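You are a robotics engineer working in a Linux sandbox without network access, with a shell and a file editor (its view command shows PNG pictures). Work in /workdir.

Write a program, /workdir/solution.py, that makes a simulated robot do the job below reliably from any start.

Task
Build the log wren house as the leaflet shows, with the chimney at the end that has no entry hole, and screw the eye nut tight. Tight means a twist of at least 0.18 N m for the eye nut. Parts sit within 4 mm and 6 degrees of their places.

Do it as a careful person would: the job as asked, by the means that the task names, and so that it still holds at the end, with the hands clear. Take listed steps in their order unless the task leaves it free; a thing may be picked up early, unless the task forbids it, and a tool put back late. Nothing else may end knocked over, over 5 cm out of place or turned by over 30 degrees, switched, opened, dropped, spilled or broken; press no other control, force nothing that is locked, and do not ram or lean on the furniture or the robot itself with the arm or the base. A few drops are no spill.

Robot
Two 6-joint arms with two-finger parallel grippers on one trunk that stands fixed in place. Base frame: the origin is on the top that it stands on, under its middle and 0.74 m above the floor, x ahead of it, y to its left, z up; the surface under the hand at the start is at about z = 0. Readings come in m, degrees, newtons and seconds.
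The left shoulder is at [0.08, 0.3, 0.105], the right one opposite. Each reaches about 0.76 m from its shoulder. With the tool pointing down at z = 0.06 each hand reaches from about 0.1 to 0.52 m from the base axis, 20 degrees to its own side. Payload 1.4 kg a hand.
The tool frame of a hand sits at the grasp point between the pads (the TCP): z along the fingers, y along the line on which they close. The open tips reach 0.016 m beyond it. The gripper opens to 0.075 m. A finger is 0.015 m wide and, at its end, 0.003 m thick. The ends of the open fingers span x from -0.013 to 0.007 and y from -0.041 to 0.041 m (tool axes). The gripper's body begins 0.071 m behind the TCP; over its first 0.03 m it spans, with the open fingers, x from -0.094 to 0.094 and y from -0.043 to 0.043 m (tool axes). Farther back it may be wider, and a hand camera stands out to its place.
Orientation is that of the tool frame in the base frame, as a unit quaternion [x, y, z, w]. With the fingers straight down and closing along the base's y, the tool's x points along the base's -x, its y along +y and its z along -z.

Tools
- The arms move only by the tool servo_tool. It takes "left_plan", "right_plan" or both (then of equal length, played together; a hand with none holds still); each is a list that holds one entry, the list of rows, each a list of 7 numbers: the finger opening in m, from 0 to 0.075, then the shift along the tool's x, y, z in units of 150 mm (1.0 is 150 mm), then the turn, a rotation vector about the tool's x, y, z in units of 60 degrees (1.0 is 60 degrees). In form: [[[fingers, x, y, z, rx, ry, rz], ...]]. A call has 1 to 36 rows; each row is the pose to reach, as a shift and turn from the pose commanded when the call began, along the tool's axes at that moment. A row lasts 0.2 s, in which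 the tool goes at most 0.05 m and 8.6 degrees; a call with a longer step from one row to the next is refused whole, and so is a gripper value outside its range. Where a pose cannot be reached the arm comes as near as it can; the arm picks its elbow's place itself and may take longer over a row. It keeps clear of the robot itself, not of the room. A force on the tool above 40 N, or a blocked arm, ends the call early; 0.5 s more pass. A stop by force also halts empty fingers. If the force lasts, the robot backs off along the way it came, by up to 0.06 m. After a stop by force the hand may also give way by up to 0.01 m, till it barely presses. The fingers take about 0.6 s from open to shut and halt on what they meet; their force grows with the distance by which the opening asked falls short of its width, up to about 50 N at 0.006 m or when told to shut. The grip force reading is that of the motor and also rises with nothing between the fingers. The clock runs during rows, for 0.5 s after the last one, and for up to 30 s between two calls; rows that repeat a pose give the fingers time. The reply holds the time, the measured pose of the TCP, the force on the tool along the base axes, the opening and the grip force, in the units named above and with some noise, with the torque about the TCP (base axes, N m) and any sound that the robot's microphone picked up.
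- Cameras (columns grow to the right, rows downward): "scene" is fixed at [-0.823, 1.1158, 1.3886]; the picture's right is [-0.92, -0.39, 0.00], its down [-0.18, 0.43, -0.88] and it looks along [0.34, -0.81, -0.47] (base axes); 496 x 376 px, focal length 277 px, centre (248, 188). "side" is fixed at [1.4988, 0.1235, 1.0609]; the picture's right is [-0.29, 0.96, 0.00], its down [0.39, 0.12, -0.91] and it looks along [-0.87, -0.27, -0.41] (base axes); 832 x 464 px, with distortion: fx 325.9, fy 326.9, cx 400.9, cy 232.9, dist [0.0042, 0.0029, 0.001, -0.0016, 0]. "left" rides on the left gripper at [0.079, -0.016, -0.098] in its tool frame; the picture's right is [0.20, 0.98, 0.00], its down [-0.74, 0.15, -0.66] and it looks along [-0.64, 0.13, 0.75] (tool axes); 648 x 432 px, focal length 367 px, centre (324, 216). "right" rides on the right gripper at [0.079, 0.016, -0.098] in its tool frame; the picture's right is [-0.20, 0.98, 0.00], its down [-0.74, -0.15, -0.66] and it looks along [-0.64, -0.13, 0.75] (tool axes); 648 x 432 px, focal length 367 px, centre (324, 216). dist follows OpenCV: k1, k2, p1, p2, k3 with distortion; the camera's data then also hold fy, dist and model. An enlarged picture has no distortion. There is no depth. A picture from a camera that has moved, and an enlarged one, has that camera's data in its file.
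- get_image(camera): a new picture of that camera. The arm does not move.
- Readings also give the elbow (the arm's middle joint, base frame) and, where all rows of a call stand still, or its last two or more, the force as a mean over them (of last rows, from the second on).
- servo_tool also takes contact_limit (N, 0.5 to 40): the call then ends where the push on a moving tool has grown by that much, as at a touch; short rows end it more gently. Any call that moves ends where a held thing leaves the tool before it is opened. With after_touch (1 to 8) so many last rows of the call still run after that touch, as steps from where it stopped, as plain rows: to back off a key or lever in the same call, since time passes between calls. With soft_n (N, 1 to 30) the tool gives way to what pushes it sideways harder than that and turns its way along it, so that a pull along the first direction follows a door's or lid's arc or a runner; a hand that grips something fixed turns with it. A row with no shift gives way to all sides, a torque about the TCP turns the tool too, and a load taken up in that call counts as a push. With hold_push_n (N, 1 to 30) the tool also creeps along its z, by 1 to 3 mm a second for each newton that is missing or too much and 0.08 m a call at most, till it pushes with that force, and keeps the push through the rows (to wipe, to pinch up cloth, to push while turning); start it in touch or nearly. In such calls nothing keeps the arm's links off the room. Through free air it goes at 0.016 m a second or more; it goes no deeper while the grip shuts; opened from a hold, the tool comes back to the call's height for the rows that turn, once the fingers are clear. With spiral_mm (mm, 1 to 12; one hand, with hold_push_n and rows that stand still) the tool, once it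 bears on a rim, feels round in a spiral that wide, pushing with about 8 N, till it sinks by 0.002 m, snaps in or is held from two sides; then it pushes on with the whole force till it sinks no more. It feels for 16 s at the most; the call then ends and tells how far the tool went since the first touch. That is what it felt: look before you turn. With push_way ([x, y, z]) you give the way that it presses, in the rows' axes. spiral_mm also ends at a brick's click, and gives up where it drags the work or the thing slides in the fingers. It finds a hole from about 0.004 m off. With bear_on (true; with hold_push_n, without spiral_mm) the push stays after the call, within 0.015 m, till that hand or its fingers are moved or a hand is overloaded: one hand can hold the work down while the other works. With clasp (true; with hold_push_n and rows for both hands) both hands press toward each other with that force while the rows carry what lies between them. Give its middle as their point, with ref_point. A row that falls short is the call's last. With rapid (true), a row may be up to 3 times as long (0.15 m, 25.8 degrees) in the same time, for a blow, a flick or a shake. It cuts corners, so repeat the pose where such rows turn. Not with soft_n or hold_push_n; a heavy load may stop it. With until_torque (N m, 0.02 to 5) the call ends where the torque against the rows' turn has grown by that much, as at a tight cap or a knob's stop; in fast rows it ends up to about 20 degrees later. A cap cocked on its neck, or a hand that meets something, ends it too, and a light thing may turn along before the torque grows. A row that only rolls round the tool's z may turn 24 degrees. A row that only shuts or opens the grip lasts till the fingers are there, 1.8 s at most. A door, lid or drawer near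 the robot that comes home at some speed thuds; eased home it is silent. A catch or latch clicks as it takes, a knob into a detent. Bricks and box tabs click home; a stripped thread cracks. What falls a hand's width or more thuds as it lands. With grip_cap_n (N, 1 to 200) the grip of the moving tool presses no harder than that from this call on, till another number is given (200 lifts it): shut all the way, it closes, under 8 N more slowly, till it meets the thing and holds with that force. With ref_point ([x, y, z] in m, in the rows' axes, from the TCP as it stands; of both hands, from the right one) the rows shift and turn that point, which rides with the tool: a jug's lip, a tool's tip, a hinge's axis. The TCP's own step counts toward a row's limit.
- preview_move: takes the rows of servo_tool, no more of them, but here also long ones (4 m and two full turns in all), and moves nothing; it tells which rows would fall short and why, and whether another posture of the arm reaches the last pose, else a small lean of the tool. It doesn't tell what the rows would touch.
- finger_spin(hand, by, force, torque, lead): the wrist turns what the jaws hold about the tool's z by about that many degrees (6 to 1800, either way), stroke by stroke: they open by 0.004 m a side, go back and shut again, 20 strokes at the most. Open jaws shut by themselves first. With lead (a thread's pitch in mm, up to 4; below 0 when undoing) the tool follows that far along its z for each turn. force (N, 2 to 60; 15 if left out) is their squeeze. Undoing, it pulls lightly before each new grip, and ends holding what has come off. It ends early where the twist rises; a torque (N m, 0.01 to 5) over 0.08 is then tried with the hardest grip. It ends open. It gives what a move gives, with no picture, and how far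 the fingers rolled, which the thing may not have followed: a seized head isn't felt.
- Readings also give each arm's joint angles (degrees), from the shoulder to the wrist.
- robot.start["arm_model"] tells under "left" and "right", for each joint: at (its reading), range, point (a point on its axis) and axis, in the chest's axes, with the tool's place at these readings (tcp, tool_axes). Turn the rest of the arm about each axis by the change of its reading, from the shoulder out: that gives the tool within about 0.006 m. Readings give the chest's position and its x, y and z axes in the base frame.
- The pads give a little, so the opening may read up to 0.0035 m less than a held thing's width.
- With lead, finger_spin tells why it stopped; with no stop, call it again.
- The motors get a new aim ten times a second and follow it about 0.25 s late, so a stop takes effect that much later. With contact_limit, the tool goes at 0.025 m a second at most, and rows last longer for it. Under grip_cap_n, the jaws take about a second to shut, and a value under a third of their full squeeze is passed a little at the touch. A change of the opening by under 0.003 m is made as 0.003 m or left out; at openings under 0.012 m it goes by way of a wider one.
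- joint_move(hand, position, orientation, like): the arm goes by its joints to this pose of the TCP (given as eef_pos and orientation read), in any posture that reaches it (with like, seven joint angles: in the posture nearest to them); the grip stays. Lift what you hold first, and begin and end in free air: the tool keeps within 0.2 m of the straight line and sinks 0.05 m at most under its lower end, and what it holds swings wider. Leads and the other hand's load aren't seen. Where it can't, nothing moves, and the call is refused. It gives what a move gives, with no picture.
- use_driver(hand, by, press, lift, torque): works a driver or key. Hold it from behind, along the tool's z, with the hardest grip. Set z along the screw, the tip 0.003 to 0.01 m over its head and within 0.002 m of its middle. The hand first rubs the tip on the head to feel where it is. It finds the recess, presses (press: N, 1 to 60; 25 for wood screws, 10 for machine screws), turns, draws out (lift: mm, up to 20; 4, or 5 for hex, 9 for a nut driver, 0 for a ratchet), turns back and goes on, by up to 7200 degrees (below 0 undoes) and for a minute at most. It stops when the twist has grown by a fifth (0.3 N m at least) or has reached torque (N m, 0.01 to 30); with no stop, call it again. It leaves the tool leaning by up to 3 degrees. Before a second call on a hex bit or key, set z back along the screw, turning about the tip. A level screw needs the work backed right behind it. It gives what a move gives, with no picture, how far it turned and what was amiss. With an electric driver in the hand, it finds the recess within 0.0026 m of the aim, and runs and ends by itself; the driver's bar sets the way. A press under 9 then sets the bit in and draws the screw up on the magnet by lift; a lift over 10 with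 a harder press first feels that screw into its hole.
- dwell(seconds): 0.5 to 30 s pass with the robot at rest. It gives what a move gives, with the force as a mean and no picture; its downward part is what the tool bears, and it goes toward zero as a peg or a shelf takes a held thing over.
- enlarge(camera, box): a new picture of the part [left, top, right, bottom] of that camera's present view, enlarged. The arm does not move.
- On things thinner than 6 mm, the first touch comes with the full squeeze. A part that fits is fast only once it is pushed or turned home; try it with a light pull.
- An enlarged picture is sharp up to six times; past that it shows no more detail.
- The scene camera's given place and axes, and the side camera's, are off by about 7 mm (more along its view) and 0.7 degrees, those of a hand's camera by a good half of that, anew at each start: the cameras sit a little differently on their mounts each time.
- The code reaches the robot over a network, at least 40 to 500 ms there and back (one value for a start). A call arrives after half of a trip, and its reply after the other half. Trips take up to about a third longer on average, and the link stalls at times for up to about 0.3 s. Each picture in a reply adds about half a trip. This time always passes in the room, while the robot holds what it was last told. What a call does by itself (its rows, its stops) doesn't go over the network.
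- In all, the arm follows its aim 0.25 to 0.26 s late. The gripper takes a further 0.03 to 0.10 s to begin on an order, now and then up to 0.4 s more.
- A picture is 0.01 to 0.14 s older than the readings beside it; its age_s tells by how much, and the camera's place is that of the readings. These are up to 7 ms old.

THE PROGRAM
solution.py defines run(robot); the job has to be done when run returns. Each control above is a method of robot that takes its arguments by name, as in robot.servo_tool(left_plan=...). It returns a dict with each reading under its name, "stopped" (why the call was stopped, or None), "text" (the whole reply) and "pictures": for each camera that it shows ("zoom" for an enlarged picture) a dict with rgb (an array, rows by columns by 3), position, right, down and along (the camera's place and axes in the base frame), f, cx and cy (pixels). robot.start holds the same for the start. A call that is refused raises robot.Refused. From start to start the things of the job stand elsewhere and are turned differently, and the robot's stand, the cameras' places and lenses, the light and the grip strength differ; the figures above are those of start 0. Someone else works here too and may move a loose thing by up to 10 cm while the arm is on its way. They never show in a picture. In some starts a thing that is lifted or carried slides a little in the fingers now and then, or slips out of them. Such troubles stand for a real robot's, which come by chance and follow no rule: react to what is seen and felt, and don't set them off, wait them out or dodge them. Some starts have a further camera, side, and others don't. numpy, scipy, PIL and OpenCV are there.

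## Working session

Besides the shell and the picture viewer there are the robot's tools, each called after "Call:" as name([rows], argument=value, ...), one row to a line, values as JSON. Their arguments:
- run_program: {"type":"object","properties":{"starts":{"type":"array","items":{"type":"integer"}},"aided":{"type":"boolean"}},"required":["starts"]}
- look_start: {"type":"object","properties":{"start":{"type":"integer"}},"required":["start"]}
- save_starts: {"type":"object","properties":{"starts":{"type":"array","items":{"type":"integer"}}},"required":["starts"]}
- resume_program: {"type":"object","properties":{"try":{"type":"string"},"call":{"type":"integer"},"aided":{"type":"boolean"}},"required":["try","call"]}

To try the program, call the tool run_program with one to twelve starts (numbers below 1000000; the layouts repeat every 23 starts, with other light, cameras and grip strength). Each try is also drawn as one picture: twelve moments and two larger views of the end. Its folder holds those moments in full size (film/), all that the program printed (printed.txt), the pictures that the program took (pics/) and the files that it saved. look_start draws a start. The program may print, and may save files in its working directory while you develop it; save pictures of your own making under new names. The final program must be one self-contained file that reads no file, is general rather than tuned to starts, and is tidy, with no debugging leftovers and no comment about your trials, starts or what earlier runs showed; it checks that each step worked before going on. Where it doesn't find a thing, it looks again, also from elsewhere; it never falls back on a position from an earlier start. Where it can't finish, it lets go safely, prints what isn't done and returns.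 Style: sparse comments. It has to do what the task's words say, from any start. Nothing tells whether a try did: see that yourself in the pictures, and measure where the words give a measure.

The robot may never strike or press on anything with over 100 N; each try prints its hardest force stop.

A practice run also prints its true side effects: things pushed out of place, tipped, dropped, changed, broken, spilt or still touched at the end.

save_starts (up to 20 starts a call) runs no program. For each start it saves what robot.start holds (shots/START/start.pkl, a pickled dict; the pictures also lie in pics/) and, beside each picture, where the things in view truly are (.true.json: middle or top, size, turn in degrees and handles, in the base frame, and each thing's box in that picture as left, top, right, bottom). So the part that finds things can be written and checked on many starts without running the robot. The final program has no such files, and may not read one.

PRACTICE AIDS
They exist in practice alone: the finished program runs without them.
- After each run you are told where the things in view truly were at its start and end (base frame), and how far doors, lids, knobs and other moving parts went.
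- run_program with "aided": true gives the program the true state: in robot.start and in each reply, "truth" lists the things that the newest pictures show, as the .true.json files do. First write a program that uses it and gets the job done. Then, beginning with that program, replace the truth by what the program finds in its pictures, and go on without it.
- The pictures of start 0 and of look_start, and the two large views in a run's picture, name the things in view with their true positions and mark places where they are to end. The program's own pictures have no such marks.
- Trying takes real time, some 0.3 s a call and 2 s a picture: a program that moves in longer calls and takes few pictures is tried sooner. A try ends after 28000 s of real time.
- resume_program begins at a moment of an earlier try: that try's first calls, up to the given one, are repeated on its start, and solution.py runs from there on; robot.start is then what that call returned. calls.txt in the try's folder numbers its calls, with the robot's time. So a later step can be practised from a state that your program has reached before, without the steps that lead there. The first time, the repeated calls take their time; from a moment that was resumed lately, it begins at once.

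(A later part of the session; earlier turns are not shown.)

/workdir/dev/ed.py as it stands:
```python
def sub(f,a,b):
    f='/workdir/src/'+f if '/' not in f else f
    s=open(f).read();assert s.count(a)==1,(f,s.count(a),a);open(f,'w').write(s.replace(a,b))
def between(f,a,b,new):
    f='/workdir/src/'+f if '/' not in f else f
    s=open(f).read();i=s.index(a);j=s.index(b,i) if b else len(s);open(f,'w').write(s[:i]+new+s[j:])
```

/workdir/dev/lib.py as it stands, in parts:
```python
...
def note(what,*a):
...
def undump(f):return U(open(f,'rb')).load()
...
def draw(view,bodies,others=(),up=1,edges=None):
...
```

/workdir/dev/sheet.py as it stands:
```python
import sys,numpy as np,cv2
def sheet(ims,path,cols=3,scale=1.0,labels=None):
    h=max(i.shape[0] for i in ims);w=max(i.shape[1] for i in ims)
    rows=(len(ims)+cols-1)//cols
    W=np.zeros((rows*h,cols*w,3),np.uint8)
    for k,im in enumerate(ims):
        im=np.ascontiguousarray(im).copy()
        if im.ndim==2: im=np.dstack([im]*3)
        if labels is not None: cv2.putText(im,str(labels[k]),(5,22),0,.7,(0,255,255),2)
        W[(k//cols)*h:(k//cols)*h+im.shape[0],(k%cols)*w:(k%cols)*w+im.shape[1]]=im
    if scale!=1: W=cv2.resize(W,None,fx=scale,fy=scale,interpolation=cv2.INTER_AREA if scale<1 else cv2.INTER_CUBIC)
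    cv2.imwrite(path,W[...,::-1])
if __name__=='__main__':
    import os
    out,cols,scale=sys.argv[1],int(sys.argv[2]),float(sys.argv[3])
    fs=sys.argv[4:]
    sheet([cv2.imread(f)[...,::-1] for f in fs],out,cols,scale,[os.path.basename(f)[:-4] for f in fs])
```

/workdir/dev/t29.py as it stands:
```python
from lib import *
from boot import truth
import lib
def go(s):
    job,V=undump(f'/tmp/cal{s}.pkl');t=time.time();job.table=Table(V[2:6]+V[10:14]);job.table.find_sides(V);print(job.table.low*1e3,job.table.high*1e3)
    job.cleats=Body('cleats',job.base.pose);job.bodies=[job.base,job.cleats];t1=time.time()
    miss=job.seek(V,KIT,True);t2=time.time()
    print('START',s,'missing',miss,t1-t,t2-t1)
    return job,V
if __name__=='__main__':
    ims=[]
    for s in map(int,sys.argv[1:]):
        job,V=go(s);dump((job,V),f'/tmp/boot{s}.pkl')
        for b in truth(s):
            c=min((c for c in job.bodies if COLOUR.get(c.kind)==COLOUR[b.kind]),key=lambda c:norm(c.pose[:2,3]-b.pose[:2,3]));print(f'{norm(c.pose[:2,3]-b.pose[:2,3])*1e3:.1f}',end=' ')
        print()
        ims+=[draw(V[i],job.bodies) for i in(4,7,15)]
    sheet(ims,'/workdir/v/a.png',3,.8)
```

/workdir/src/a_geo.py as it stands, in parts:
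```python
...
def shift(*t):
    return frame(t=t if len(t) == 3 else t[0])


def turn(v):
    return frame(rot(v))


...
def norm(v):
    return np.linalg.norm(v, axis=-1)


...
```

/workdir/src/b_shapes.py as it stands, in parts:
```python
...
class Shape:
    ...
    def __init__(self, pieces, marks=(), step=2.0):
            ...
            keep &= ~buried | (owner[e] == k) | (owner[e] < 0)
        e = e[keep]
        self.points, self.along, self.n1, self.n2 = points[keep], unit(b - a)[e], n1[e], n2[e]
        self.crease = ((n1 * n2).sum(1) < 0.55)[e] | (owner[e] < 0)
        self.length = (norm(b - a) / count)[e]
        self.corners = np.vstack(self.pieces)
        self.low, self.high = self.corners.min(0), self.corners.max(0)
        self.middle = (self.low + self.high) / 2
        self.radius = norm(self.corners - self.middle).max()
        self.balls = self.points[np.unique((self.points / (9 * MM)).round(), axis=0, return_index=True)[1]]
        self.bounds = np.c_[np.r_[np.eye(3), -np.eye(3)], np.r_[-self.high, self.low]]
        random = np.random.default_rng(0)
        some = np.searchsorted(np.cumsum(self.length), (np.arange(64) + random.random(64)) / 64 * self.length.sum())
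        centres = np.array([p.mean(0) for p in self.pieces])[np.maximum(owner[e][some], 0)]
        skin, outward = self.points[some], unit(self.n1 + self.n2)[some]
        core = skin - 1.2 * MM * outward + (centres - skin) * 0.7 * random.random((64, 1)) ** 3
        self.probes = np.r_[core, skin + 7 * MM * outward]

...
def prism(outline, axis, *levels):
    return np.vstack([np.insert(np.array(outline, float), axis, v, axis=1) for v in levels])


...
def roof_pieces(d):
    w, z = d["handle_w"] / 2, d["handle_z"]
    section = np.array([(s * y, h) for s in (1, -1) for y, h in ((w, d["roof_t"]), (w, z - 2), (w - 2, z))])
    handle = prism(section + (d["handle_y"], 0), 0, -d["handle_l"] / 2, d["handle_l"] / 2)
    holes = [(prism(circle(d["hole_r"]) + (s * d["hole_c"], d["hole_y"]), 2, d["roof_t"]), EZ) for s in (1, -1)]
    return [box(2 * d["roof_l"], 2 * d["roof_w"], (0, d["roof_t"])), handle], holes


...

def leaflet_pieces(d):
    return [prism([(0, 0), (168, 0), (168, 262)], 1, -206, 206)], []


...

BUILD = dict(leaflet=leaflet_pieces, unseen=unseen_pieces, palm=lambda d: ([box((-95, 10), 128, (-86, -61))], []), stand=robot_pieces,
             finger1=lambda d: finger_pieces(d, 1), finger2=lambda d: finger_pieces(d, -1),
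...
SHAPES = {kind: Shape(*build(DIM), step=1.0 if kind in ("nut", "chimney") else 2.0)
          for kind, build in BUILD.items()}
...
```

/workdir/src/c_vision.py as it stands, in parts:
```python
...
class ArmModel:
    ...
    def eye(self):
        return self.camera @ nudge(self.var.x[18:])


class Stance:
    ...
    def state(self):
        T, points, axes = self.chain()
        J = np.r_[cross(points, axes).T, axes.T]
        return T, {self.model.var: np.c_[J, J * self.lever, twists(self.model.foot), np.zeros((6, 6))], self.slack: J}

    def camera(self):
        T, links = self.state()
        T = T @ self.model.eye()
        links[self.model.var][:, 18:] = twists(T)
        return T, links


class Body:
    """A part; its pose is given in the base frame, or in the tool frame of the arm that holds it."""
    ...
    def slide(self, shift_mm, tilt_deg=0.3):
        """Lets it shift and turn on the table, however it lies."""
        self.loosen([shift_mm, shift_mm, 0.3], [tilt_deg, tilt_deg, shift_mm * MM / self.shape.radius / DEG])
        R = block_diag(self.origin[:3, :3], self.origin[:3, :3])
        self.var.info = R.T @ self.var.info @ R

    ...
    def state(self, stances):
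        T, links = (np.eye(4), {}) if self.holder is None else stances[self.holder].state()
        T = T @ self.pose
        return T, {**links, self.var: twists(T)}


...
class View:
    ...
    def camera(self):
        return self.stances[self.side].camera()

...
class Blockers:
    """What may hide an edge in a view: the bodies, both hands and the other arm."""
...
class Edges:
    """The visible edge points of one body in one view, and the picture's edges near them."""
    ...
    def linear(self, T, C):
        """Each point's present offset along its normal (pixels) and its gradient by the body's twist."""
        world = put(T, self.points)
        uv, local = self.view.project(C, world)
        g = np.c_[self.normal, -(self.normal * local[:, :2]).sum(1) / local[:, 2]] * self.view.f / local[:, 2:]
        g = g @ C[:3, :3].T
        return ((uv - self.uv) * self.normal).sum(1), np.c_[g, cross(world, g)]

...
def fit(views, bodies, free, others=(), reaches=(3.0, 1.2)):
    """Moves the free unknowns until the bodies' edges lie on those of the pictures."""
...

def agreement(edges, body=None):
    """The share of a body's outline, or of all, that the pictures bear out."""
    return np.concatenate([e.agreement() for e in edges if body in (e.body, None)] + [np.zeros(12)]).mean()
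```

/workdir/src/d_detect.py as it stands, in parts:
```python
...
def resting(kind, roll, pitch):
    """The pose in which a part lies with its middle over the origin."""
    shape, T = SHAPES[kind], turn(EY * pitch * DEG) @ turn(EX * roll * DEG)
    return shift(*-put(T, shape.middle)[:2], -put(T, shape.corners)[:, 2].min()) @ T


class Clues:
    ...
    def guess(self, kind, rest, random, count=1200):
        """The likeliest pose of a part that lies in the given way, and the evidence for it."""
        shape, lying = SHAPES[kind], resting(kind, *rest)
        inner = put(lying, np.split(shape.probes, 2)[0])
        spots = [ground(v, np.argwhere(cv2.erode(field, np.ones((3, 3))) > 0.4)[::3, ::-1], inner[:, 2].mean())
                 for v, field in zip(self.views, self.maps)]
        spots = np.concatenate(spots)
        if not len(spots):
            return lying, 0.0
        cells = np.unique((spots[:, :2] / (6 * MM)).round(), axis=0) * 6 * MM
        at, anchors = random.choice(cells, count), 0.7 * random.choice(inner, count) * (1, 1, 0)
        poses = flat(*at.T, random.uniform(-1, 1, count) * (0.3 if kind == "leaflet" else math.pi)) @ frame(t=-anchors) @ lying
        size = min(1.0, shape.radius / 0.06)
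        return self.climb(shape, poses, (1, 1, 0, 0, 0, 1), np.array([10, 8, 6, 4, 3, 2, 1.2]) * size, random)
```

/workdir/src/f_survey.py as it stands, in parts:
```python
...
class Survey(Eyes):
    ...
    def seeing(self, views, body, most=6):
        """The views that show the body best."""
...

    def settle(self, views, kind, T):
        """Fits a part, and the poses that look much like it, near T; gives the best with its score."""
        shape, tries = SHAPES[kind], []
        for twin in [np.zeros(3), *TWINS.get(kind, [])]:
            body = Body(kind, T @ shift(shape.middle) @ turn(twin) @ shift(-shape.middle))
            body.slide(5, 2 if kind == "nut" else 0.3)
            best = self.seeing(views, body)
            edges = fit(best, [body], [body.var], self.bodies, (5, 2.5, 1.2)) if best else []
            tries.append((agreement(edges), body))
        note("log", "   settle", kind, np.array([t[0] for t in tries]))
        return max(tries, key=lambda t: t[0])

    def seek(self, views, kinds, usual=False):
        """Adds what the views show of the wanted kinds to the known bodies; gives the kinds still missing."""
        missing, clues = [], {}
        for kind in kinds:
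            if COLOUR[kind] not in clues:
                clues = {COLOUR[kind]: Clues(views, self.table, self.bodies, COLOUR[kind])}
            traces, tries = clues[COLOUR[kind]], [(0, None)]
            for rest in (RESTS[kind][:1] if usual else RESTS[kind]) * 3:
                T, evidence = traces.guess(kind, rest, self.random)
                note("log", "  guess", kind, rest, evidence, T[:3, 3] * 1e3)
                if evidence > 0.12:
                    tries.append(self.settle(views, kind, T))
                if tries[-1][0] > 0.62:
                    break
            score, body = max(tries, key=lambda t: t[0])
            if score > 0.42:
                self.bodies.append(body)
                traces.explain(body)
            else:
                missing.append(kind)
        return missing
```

View /workdir/v/a.png

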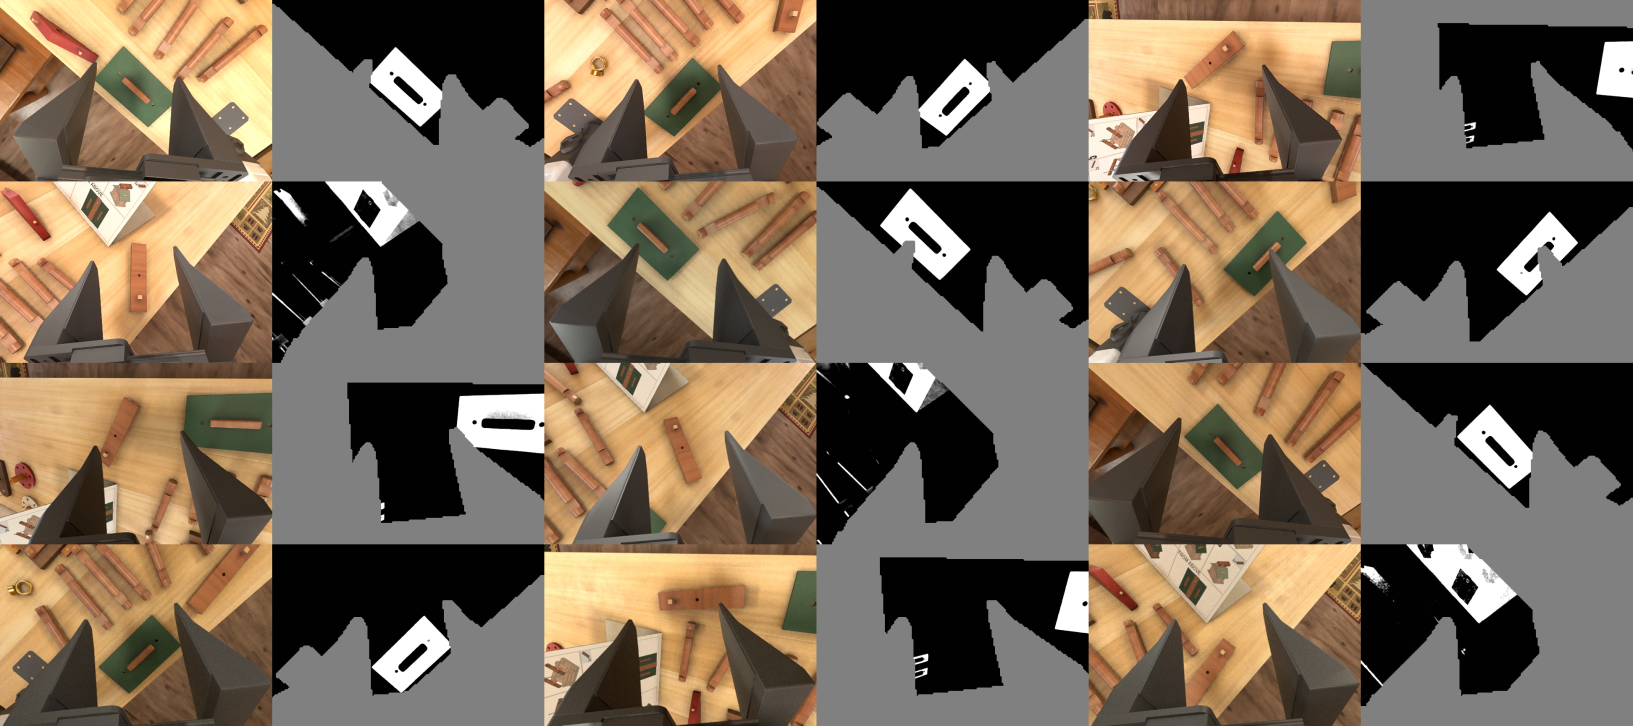

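```bash
cd /workdir/dev; python - <<'E'
from ed import *
sub('b_shapes.py','''def leaflet_pieces(d):
    return [prism([(0, 0), (168, 0), (168, 262)], 1, -206, 206)], []
''','''def leaflet_pieces(d, back):
    return [prism([(0, 0), (back, 0), (168, 261), (168, 262)], 1, -206, 206)], []
''')
sub('b_shapes.py','BUILD = dict(leaflet=leaflet_pieces, ','BUILD = dict(leaflet=lambda d: leaflet_pieces(d, 1), easel=lambda d: leaflet_pieces(d, 300),\n             board=lambda d: (roof_pieces(d)[0][:1], []), ')
sub('d_detect.py','''        shape, lying = SHAPES[kind], resting(kind, *rest)
''','''        shape, lying = SHAPES["board" if kind == "roof" else kind], resting(kind, *rest)
''')
E
python t29.py 0 2 4 7 10 13 | grep -v "guess log\|settle log \[0.[678]\|chimney"| cut -c1-130
```

```text
[ -60. -462.] [780. 410.]
[0 0s]   guess leaflet (0, 0) 0.15 [ 630.18 -148.48    0.  ]
[0 0s]    settle leaflet [0.37]
[0 0s]   guess leaflet (0, 0) 0.85 [638.3  -55.35   0.  ]
[0 0s]    settle leaflet [0.47]
[0 0s]   guess leaflet (0, 0) 0.86 [638.51 -55.19   0.  ]
[0 0s]    settle leaflet [0.46]
[0 0s]   guess roof (0, 0) 1.90 [281.87 342.14   0.  ]
[0 0s]    settle roof [0.88]
[0 0s]   guess roof (0, 0) 1.51 [ 272.87 -386.97    0.  ]
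[0 0s]    settle roof [0.74]
[0 0s]   guess plain (0, 0) 2.83 [522.07 -65.85   0.  ]
[0 0s]    settle plain [0.79]
[0 0s]   guess plain (0, 0) 1.94 [486.47 366.91   0.  ]
[0 0s]    settle plain [0.64]
[0 0s]   guess ridge (0, 0) 2.39 [ 633.21 -353.18    0.  ]
[0 0s]    settle ridge [0.51 0.52]
[0 0s]   guess ridge (0, 0) 2.40 [ 634.11 -352.34    0.  ]
[0 0s]    settle ridge [0.51 0.52]
[0 0s]   guess ridge (0, 0) 2.39 [ 634.21 -352.92    0.  ]
[0 0s]    settle ridge [0.51 0.53]
[0 0s]   guess nut (103, 0) 1.84 [ 177.7  -209.47   12.5 ]
[0 0s]    settle nut [0.65]
START 0 missing [] 0.7250323295593262 23.30777144432068
0.3 0.5 1.0 0.7 1.7 0.9 0.9 1.6 1.5 1.1 1.8 1.3 4.0 1.5 0.7 1.3 
[ -60. -460.] [780. 412.]
[0 0s]   guess leaflet (0, 0) 0.35 [640.41  -8.13   0.  ]
[0 0s]    settle leaflet [0.45]
[0 0s]   guess leaflet (0, 0) 0.18 [641.59 -50.53   0.  ]
[0 0s]    settle leaflet [0.31]
[0 0s]   guess leaflet (0, 0) 0.14 [643.22 -25.09   0.  ]
[0 0s]    settle leaflet [0.31]
[0 0s]   guess roof (0, 0) 2.50 [375.61 328.01  -0.  ]
[0 0s]    settle roof [0.81]
[0 0s]   guess roof (0, 0) 2.37 [ 383.6  -388.92    0.  ]
[0 0s]    settle roof [0.76]
[0 0s]   guess plain (0, 0) 2.32 [591.72 113.4    0.  ]
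[0 0s]    settle plain [0.73]
[0 0s]   guess plain (0, 0) 1.76 [534.29 293.52   0.  ]
[0 0s]    settle plain [0.78]
[0 0s]   guess ridge (0, 0) 2.65 [ 635.96 -326.94    0.  ]
[0 0s]    settle ridge [0.73 0.77]
[0 0s]   guess nut (103, 0) 3.79 [188.67 -23.9   12.5 ]
[0 0s]    settle nut [0.73]
START 2 missing [] 0.6528294086456299 23.14448571205139
0.8 0.6 1.1 0.9 0.6 1.3 1.5 1.2 0.8 1.3 1.2 1.1 2.2 2.1 1.7 1.3 
[ -60. -460.] [780. 410.]
[0 0s]   guess leaflet (0, 0) 0.67 [626.51 -89.36   0.  ]
[0 0s]    settle leaflet [0.54]
[0 0s]   guess leaflet (0, 0) 0.12 [644.6  -61.65   0.  ]
[0 0s]    settle leaflet [0.24]
[0 0s]   guess leaflet (0, 0) 0.68 [622.62 -70.96   0.  ]
[0 0s]    settle leaflet [0.72]
[0 0s]   guess roof (0, 0) 1.50 [ 300.48 -387.5     0.  ]
[0 0s]    settle roof [0.83]
[0 0s]   guess roof (0, 0) 1.32 [218.36 345.1   -0.  ]
[0 0s]    settle roof [0.88]
[0 0s]   guess plain (0, 0) 2.89 [504.85   2.    -0.  ]
[0 0s]    settle plain [0.92]
[0 0s]   guess plain (0, 0) 1.42 [609.19 309.     0.  ]
[0 0s]    settle plain [0.76]
[0 0s]   guess ridge (0, 0) 2.96 [ 526.05 -387.31    0.  ]
[0 0s]    settle ridge [0.7  0.74]
[0 0s]   guess nut (103, 0) 4.52 [142.03   1.88  12.5 ]
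[0 0s]    settle nut [0.74]
START 4 missing [] 0.7359724044799805 21.70073938369751
1.6 1.8 1.4 1.6 1.0 1.3 2.0 1.4 1.0 1.6 1.4 1.7 1.8 1.6 2.2 0.7 
[ -60. -462.] [780. 410.]
[0 0s]   guess leaflet (0, 0) 0.35 [581.92 -36.47   0.  ]
[0 0s]    settle leaflet [0.55]
[0 0s]   guess leaflet (0, 0) 1.10 [593.52  54.16  -0.  ]
[0 0s]    settle leaflet [0.67]
[0 0s]   guess roof (0, 0) 2.16 [ 365.33 -386.93    0.  ]
[0 0s]    settle roof [0.76]
[0 0s]   guess roof (0, 0) 1.43 [238.18 341.96   0.  ]
[0 0s]    settle roof [0.79]
[0 0s]   guess plain (0, 0) 1.51 [441.53 326.06   0.  ]
[0 0s]    settle plain [0.6]
[0 0s]   guess plain (0, 0) 1.64 [438.69 326.25   0.  ]
[0 0s]    settle plain [0.5]
[0 0s]   guess plain (0, 0) 1.49 [461.33 325.29   0.  ]
[0 0s]    settle plain [0.59]
[0 0s]   guess plain (0, 0) 1.49 [ 628.73 -262.31    0.  ]
[0 0s]    settle plain [0.6]
[0 0s]   guess plain (0, 0) 1.48 [ 628.34 -262.69    0.  ]
[0 0s]    settle plain [0.61]
[0 0s]   guess plain (0, 0) 1.47 [ 626.76 -262.97    0.  ]
[0 0s]    settle plain [0.57]
[0 0s]   guess ridge (0, 0) 2.57 [ 613.8  -337.14    0.  ]
[0 0s]    settle ridge [0.52 0.55]
[0 0s]   guess ridge (0, 0) 2.55 [ 614.21 -336.34   -0.  ]
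[0 0s]    settle ridge [0.52 0.55]
[0 0s]   guess ridge (0, 0) 2.59 [ 601.01 -334.39   -0.  ]
[0 0s]    settle ridge [0.64 0.69]
[0 0s]   guess nut (103, 0) 3.18 [212.02  29.68  12.5 ]
[0 0s]    settle nut [0.74]
START 7 missing [] 0.7311367988586426 25.621835708618164
1.9 2.1 2.2 2.9 0.9 2.2 2.5 0.4 1.3 0.8 2.8 1.4 2.2 2.7 1.7 1.5 
[ -60. -460.] [780. 412.]
[0 0s]   guess leaflet (0, 0) 0.79 [623.49 -77.67   0.  ]
[0 0s]    settle leaflet [0.6]
[0 0s]   guess leaflet (0, 0) 0.74 [622.11 -82.96   0.  ]
[0 0s]    settle leaflet [0.42]
[0 0s]   guess leaflet (0, 0) 0.74 [623.15 -81.55   0.  ]
[0 0s]    settle leaflet [0.41]
[0 0s]   guess roof (0, 0) 1.80 [268.71 341.71   0.  ]
[0 0s]    settle roof [0.86]
[0 0s]   guess roof (0, 0) 1.41 [ 264.94 -391.32    0.  ]
[0 0s]    settle roof [0.69]
[0 0s]   guess plain (0, 0) 2.38 [495.44 -46.29   0.  ]
[0 0s]    settle plain [0.87]
[0 0s]   guess plain (0, 0) 1.40 [619.36 256.49   0.  ]
[0 0s]    settle plain [0.62]
[0 0s]   guess ridge (0, 0) 3.06 [ 524.1  -376.56    0.  ]
[0 0s]    settle ridge [0.65 0.68]
[0 0s]    settle log [0.51 0.55]
[0 0s]    settle log [0.56 0.59]
[0 0s]    settle log [0.5  0.54]
[0 0s]    settle log [0.55 0.59]
[0 0s]    settle log [0.56 0.58]
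[0 0s]    settle log [0.59 0.59]
[0 0s]    settle log [0.59 0.56]
[0 0s]    settle log [0.59 0.55]
[0 0s]    settle log [0.55 0.48]
[0 0s]   guess nut (103, 0) 3.17 [171.3  -97.48  12.5 ]
[0 0s]    settle nut [0.7]
START 10 missing [] 0.628760576248169 27.46442437171936
0.6 0.6 0.5 0.2 1.1 0.9 1.9 1.0 3.9 36.3 0.3 1.2 8.3 1.2 1.8 1.4 
[ -60. -410.] [780. 460.]
[0 0s]   guess leaflet (0, 0) 0.17 [621.31  83.52  -0.  ]
[0 0s]    settle leaflet [0.46]
[0 0s]   guess leaflet (0, 0) 0.76 [628.17   6.43   0.  ]
[0 0s]    settle leaflet [0.61]
[0 0s]   guess leaflet (0, 0) 0.70 [628.66   6.06   0.  ]
[0 0s]    settle leaflet [0.61]
[0 0s]   guess roof (0, 0) 1.66 [ 253.2  -338.88    0.  ]
[0 0s]    settle roof [0.75]
[0 0s]   guess roof (0, 0) 1.18 [237.45 372.65  -0.  ]
[0 0s]    settle roof [0.9]
[0 0s]   guess plain (0, 0) 2.99 [542.86  -1.41   0.  ]
[0 0s]    settle plain [0.37]
[0 0s]   guess plain (0, 0) 2.97 [542.57  -1.27   0.  ]
[0 0s]    settle plain [0.37]
[0 0s]   guess plain (0, 0) 2.99 [542.46  -2.1   -0.  ]
[0 0s]    settle plain [0.35]
[0 0s]   guess plain (0, 0) 2.98 [542.29  -1.31   0.  ]
[0 0s]    settle plain [0.37]
[0 0s]   guess plain (0, 0) 2.84 [544.39  -0.99   0.  ]
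[0 0s]    settle plain [0.63]
[0 0s]   guess ridge (0, 0) 2.70 [ 558.09 -266.32   -0.  ]
[0 0s]    settle ridge [0.66 0.7 ]
[0 0s]   guess nut (103, 0) 4.83 [132.65  38.7   12.5 ]
[0 0s]    settle nut [0.75]
START 13 missing ['plain'] 0.6840946674346924 23.409225702285767
1.0 0.6 1.2 1.2 0.2 1.3 2.1 1.6 2.0 2.2 1.5 2.1 354.8 1.3 0.6 1.4 
```

```bash
cd /workdir/dev; cat > t33.py <<'E'
from lib import *
ims=[]
for s,I in ((13,(2,10,7,15)),(10,(11,12,16,17)),(7,(6,7,14,15)),(0,(1,14,15,16))):
    job,V=undump(f'/tmp/boot{s}.pkl');ims+=[draw(V[i],job.bodies) for i in I]
sheet(ims,'/workdir/v/a.png',4,.75)
E
python t33.py
```

```text
(no output)
```

View /workdir/v/a.png

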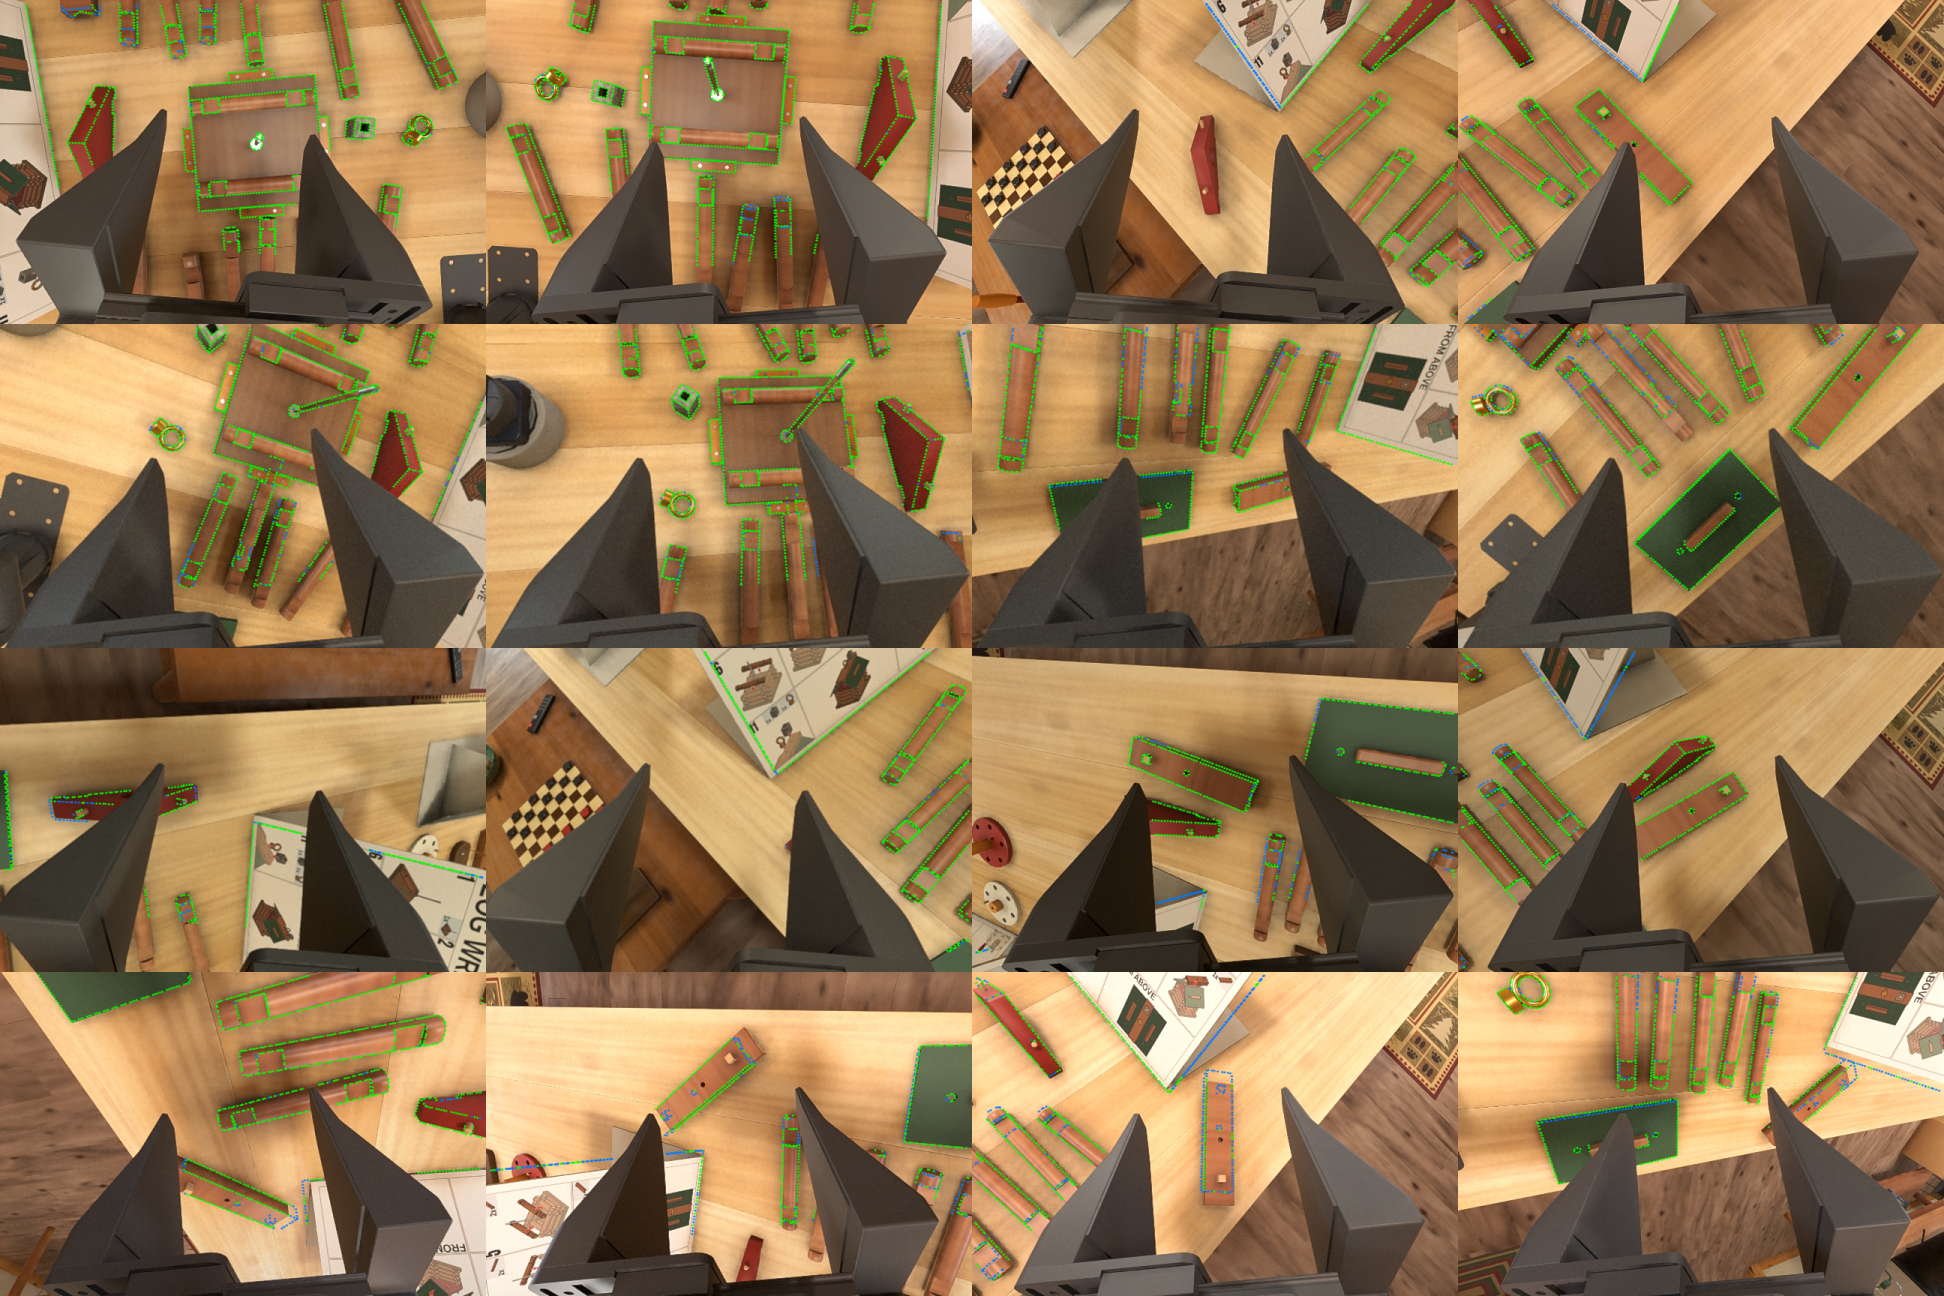

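```bash
cd /workdir/dev; python - <<'E'
from ed import *
between('c_vision.py','''



def agreement(edges''','','''


def agreement(edges, body=None):
    """The share of a body's outline, or of all, that the pictures bear out."""
    return np.concatenate([e.agreement() for e in edges if body in (e.body, None)] + [np.zeros(12)]).mean()


def support(edges, body):
    """Like the agreement, but the short edges of a long part count as much as the long ones."""
    own = [e for e in edges if e.body is body]
    if not own:
        return 0.0
    agreed = np.concatenate([e.agreement() for e in own])
    lengthwise = np.concatenate([np.abs(body.shape.along[e.index] @ body.shape.long) > 0.7 for e in own])
    return math.sqrt(np.prod([agreed[group].sum() / (group.sum() + 5) for group in (lengthwise, ~lengthwise)]))


def slipped(views, body, others, reach):
    """The body's pose, shifted along its length to where its short edges show best."""
    steps, scores = np.linspace(-reach, reach, 81), 0.0
    for view in views:
        e, T = Edges(view, body, Blockers(view, [body, *others]), reach), body.state(view.stances)[0]
        if e.count:
            offset, J = e.linear(T, view.camera()[0])
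            miss = e.found - (offset + steps[:, None] * (J[:, :3] @ T[:3, :3] @ body.shape.long))[..., None]
            scores += (e.weight * np.exp(-0.5 * (miss / max(1.5, MM * e.scale)) ** 2)).max(2).sum(1)
    return body.pose @ shift(steps[np.argmax(scores - np.abs(steps))] * body.shape.long)
''')
sub('b_shapes.py','''        self.radius = norm(self.corners - self.middle).max()
''','''        self.radius, self.long = norm(self.corners - self.middle).max(), np.eye(3)[np.argmax(self.high - self.low)]
''')
between('f_survey.py','    def settle(','    def seek(','''    def settle(self, views, kind, T):
        """Fits a part near T, and the poses that look much like the result; gives the best with its score."""
        def attempt(pose, reaches):
            body = Body(kind, pose)
            body.slide(5, 2 if kind == "nut" else 0.3)
            return support(fit(views, [body], [body.var], self.bodies, reaches), body), body

        shape, views = SHAPES[kind], self.seeing(views, Body(kind, T))
        tries = [attempt(T, (5, 2.5, 1.2))]
        if shape.radius > 0.05:
            T = slipped(views, tries[0][1], self.bodies, 42 * MM)
            if gap(T, tries[0][1].pose)[0] > 1.5 * MM:
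                tries.append(attempt(T, (2.5, 1.2)))
        T = max(tries, key=lambda t: t[0])[1].pose
        tries += [attempt(T @ shift(shape.middle) @ turn(twin) @ shift(-shape.middle), (2.5, 1.2)) for twin in TWINS.get(kind, [])]
        note("log", "   settle", kind, np.array([t[0] for t in tries]))
        return max(tries, key=lambda t: t[0])

''')
E
python t29.py 0 2 4 7 10 13 | grep -v "guess"| cut -c9-130 | tr '\n' ';' | sed 's/ settle//g; s/  */ /g; s/0\././g'
```

```text
462.] [78. 41.]; leaflet [.34 .41]; leaflet [.38 .61]; leaflet [.37 .6 ]; roof [.88]; roof [.74]; plain [.72]; plain [.49 .83]; ridge [.33 .65 .58]; log [.82 .66]; log [.83 .7 ]; log [.81 .66]; log [.83 .71]; log [.73 .58]; log [.84 .66]; log [.7 .59]; log [.66 .57]; log [.74 .63]; log [.77 .66]; log [.73 .59]; log [.76 .64]; chimney [.84]; nut [.67];missing [] .7250792980194092 2.665128707885742;1.0 .7 1.7 .9 1.0 1.6 1.5 1.1 1.7 1.3 1.0 1.5 .7 1.3 ;46.] [78. 412.]; leaflet [.35 .68]; roof [.82]; roof [.77]; plain [.74]; plain [.81]; ridge [.64 .72]; log [.73 .65]; log [.76 .64]; log [.73 .65]; log [.73 .62]; log [.72 .61]; log [.77 .66]; log [.72 .58]; log [.75 .62]; log [.75 .62]; log [.74 .62]; log [.83 .67]; log [.79 .65]; chimney [.83]; nut [.74];missing [] .6044056415557861 18.632291793823242;1.0 .9 .6 1.3 1.5 1.2 .8 1.3 1.1 1.1 2.1 2.0 1.7 1.3 ;46.] [78. 41.]; leaflet [.43 .7 ]; roof [.83]; roof [.89]; plain [.9]; plain [.37]; plain [.73]; ridge [.69 .75]; log [.77 .67]; log [.86 .7 ]; log [.78 .64]; log [.82 .67]; log [.81 .68]; log [.86 .73]; log [.83 .69]; log [.85 .71]; log [.77 .66]; log [.84 .72]; log [.8 .64]; log [.78 .68]; chimney [.84]; nut [.75];missing [] .6610398292541504 2.223655462265015;1.4 1.6 1.0 1.3 2.0 1.4 1.0 1.6 1.4 1.6 1.7 1.6 2.2 .7 ;462.] [78. 41.]; leaflet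 [.3 .39]; leaflet [.66 .77]; roof [.74]; roof [.8]; plain [.46 .74]; plain [.6]; plain [.53]; plain [.58]; ridge [.62 .68]; log [.76 .64]; log [.77 .66]; log [.85 .69]; log [.71 .62]; log [.66 .58]; log [.8 .67]; log [.76 .62]; log [.8 .67]; log [.8 .64]; log [.75 .63]; log [.83 .71]; log [.76 .61]; chimney [.82]; nut [.74];missing [] .7279751300811768 21.19272232055664;2.2 2.9 .9 2.2 2.5 .4 1.2 .8 1.1 1.3 3.0 2.8 1.7 1.5 ;46.] [78. 412.]; leaflet [.6]; leaflet [.36 .6 ]; leaflet [.35 .61]; roof [.87]; roof [.69]; plain [.83]; plain [.52 .67]; ridge [.62 .67]; log [.79 .69]; log [.65 .56]; log [.74 .64]; log [.75 .6 ]; log [.71 .6 ]; log [.79 .68]; log [.54 .58]; log [.67 .57]; log [.69 .63]; log [.82 .69]; log [.67 .57]; log [.59 .56 .54]; log [.56 .52]; log [.59 .55]; log [.48 .71 .59]; chimney [.81]; nut [.7]; missing [] .6452741622924805 24.069159984588623;.5 .2 1.0 1.0 1.9 1.0 3.9 .5 .4 1.2 2.5 1.2 1.8 1.4 ;41.] [78. 46.]; leaflet [.37 .43]; leaflet [.6]; leaflet [.6]; roof [.76]; roof [.9]; plain [.33 .87]; plain [.75]; ridge [.59 .66]; log [.76 .63]; log [.8 .67]; log [.7 .57]; log [.82 .68]; log [.81 .67]; log [.65 .54]; log [.67 .6 ]; log [.66 .56]; log [.68 .57]; log [.73 .62]; log [.83 .68]; log [.78 .67]; chimney [.85]; nut [.75]; missing [] .757880449295044 24.343520164489746;1.2 1.1 .2 1.4 2.1 1.5 2.0 2.2 1.5 2.1 2.3 1.5 .6 1.4 ;
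```

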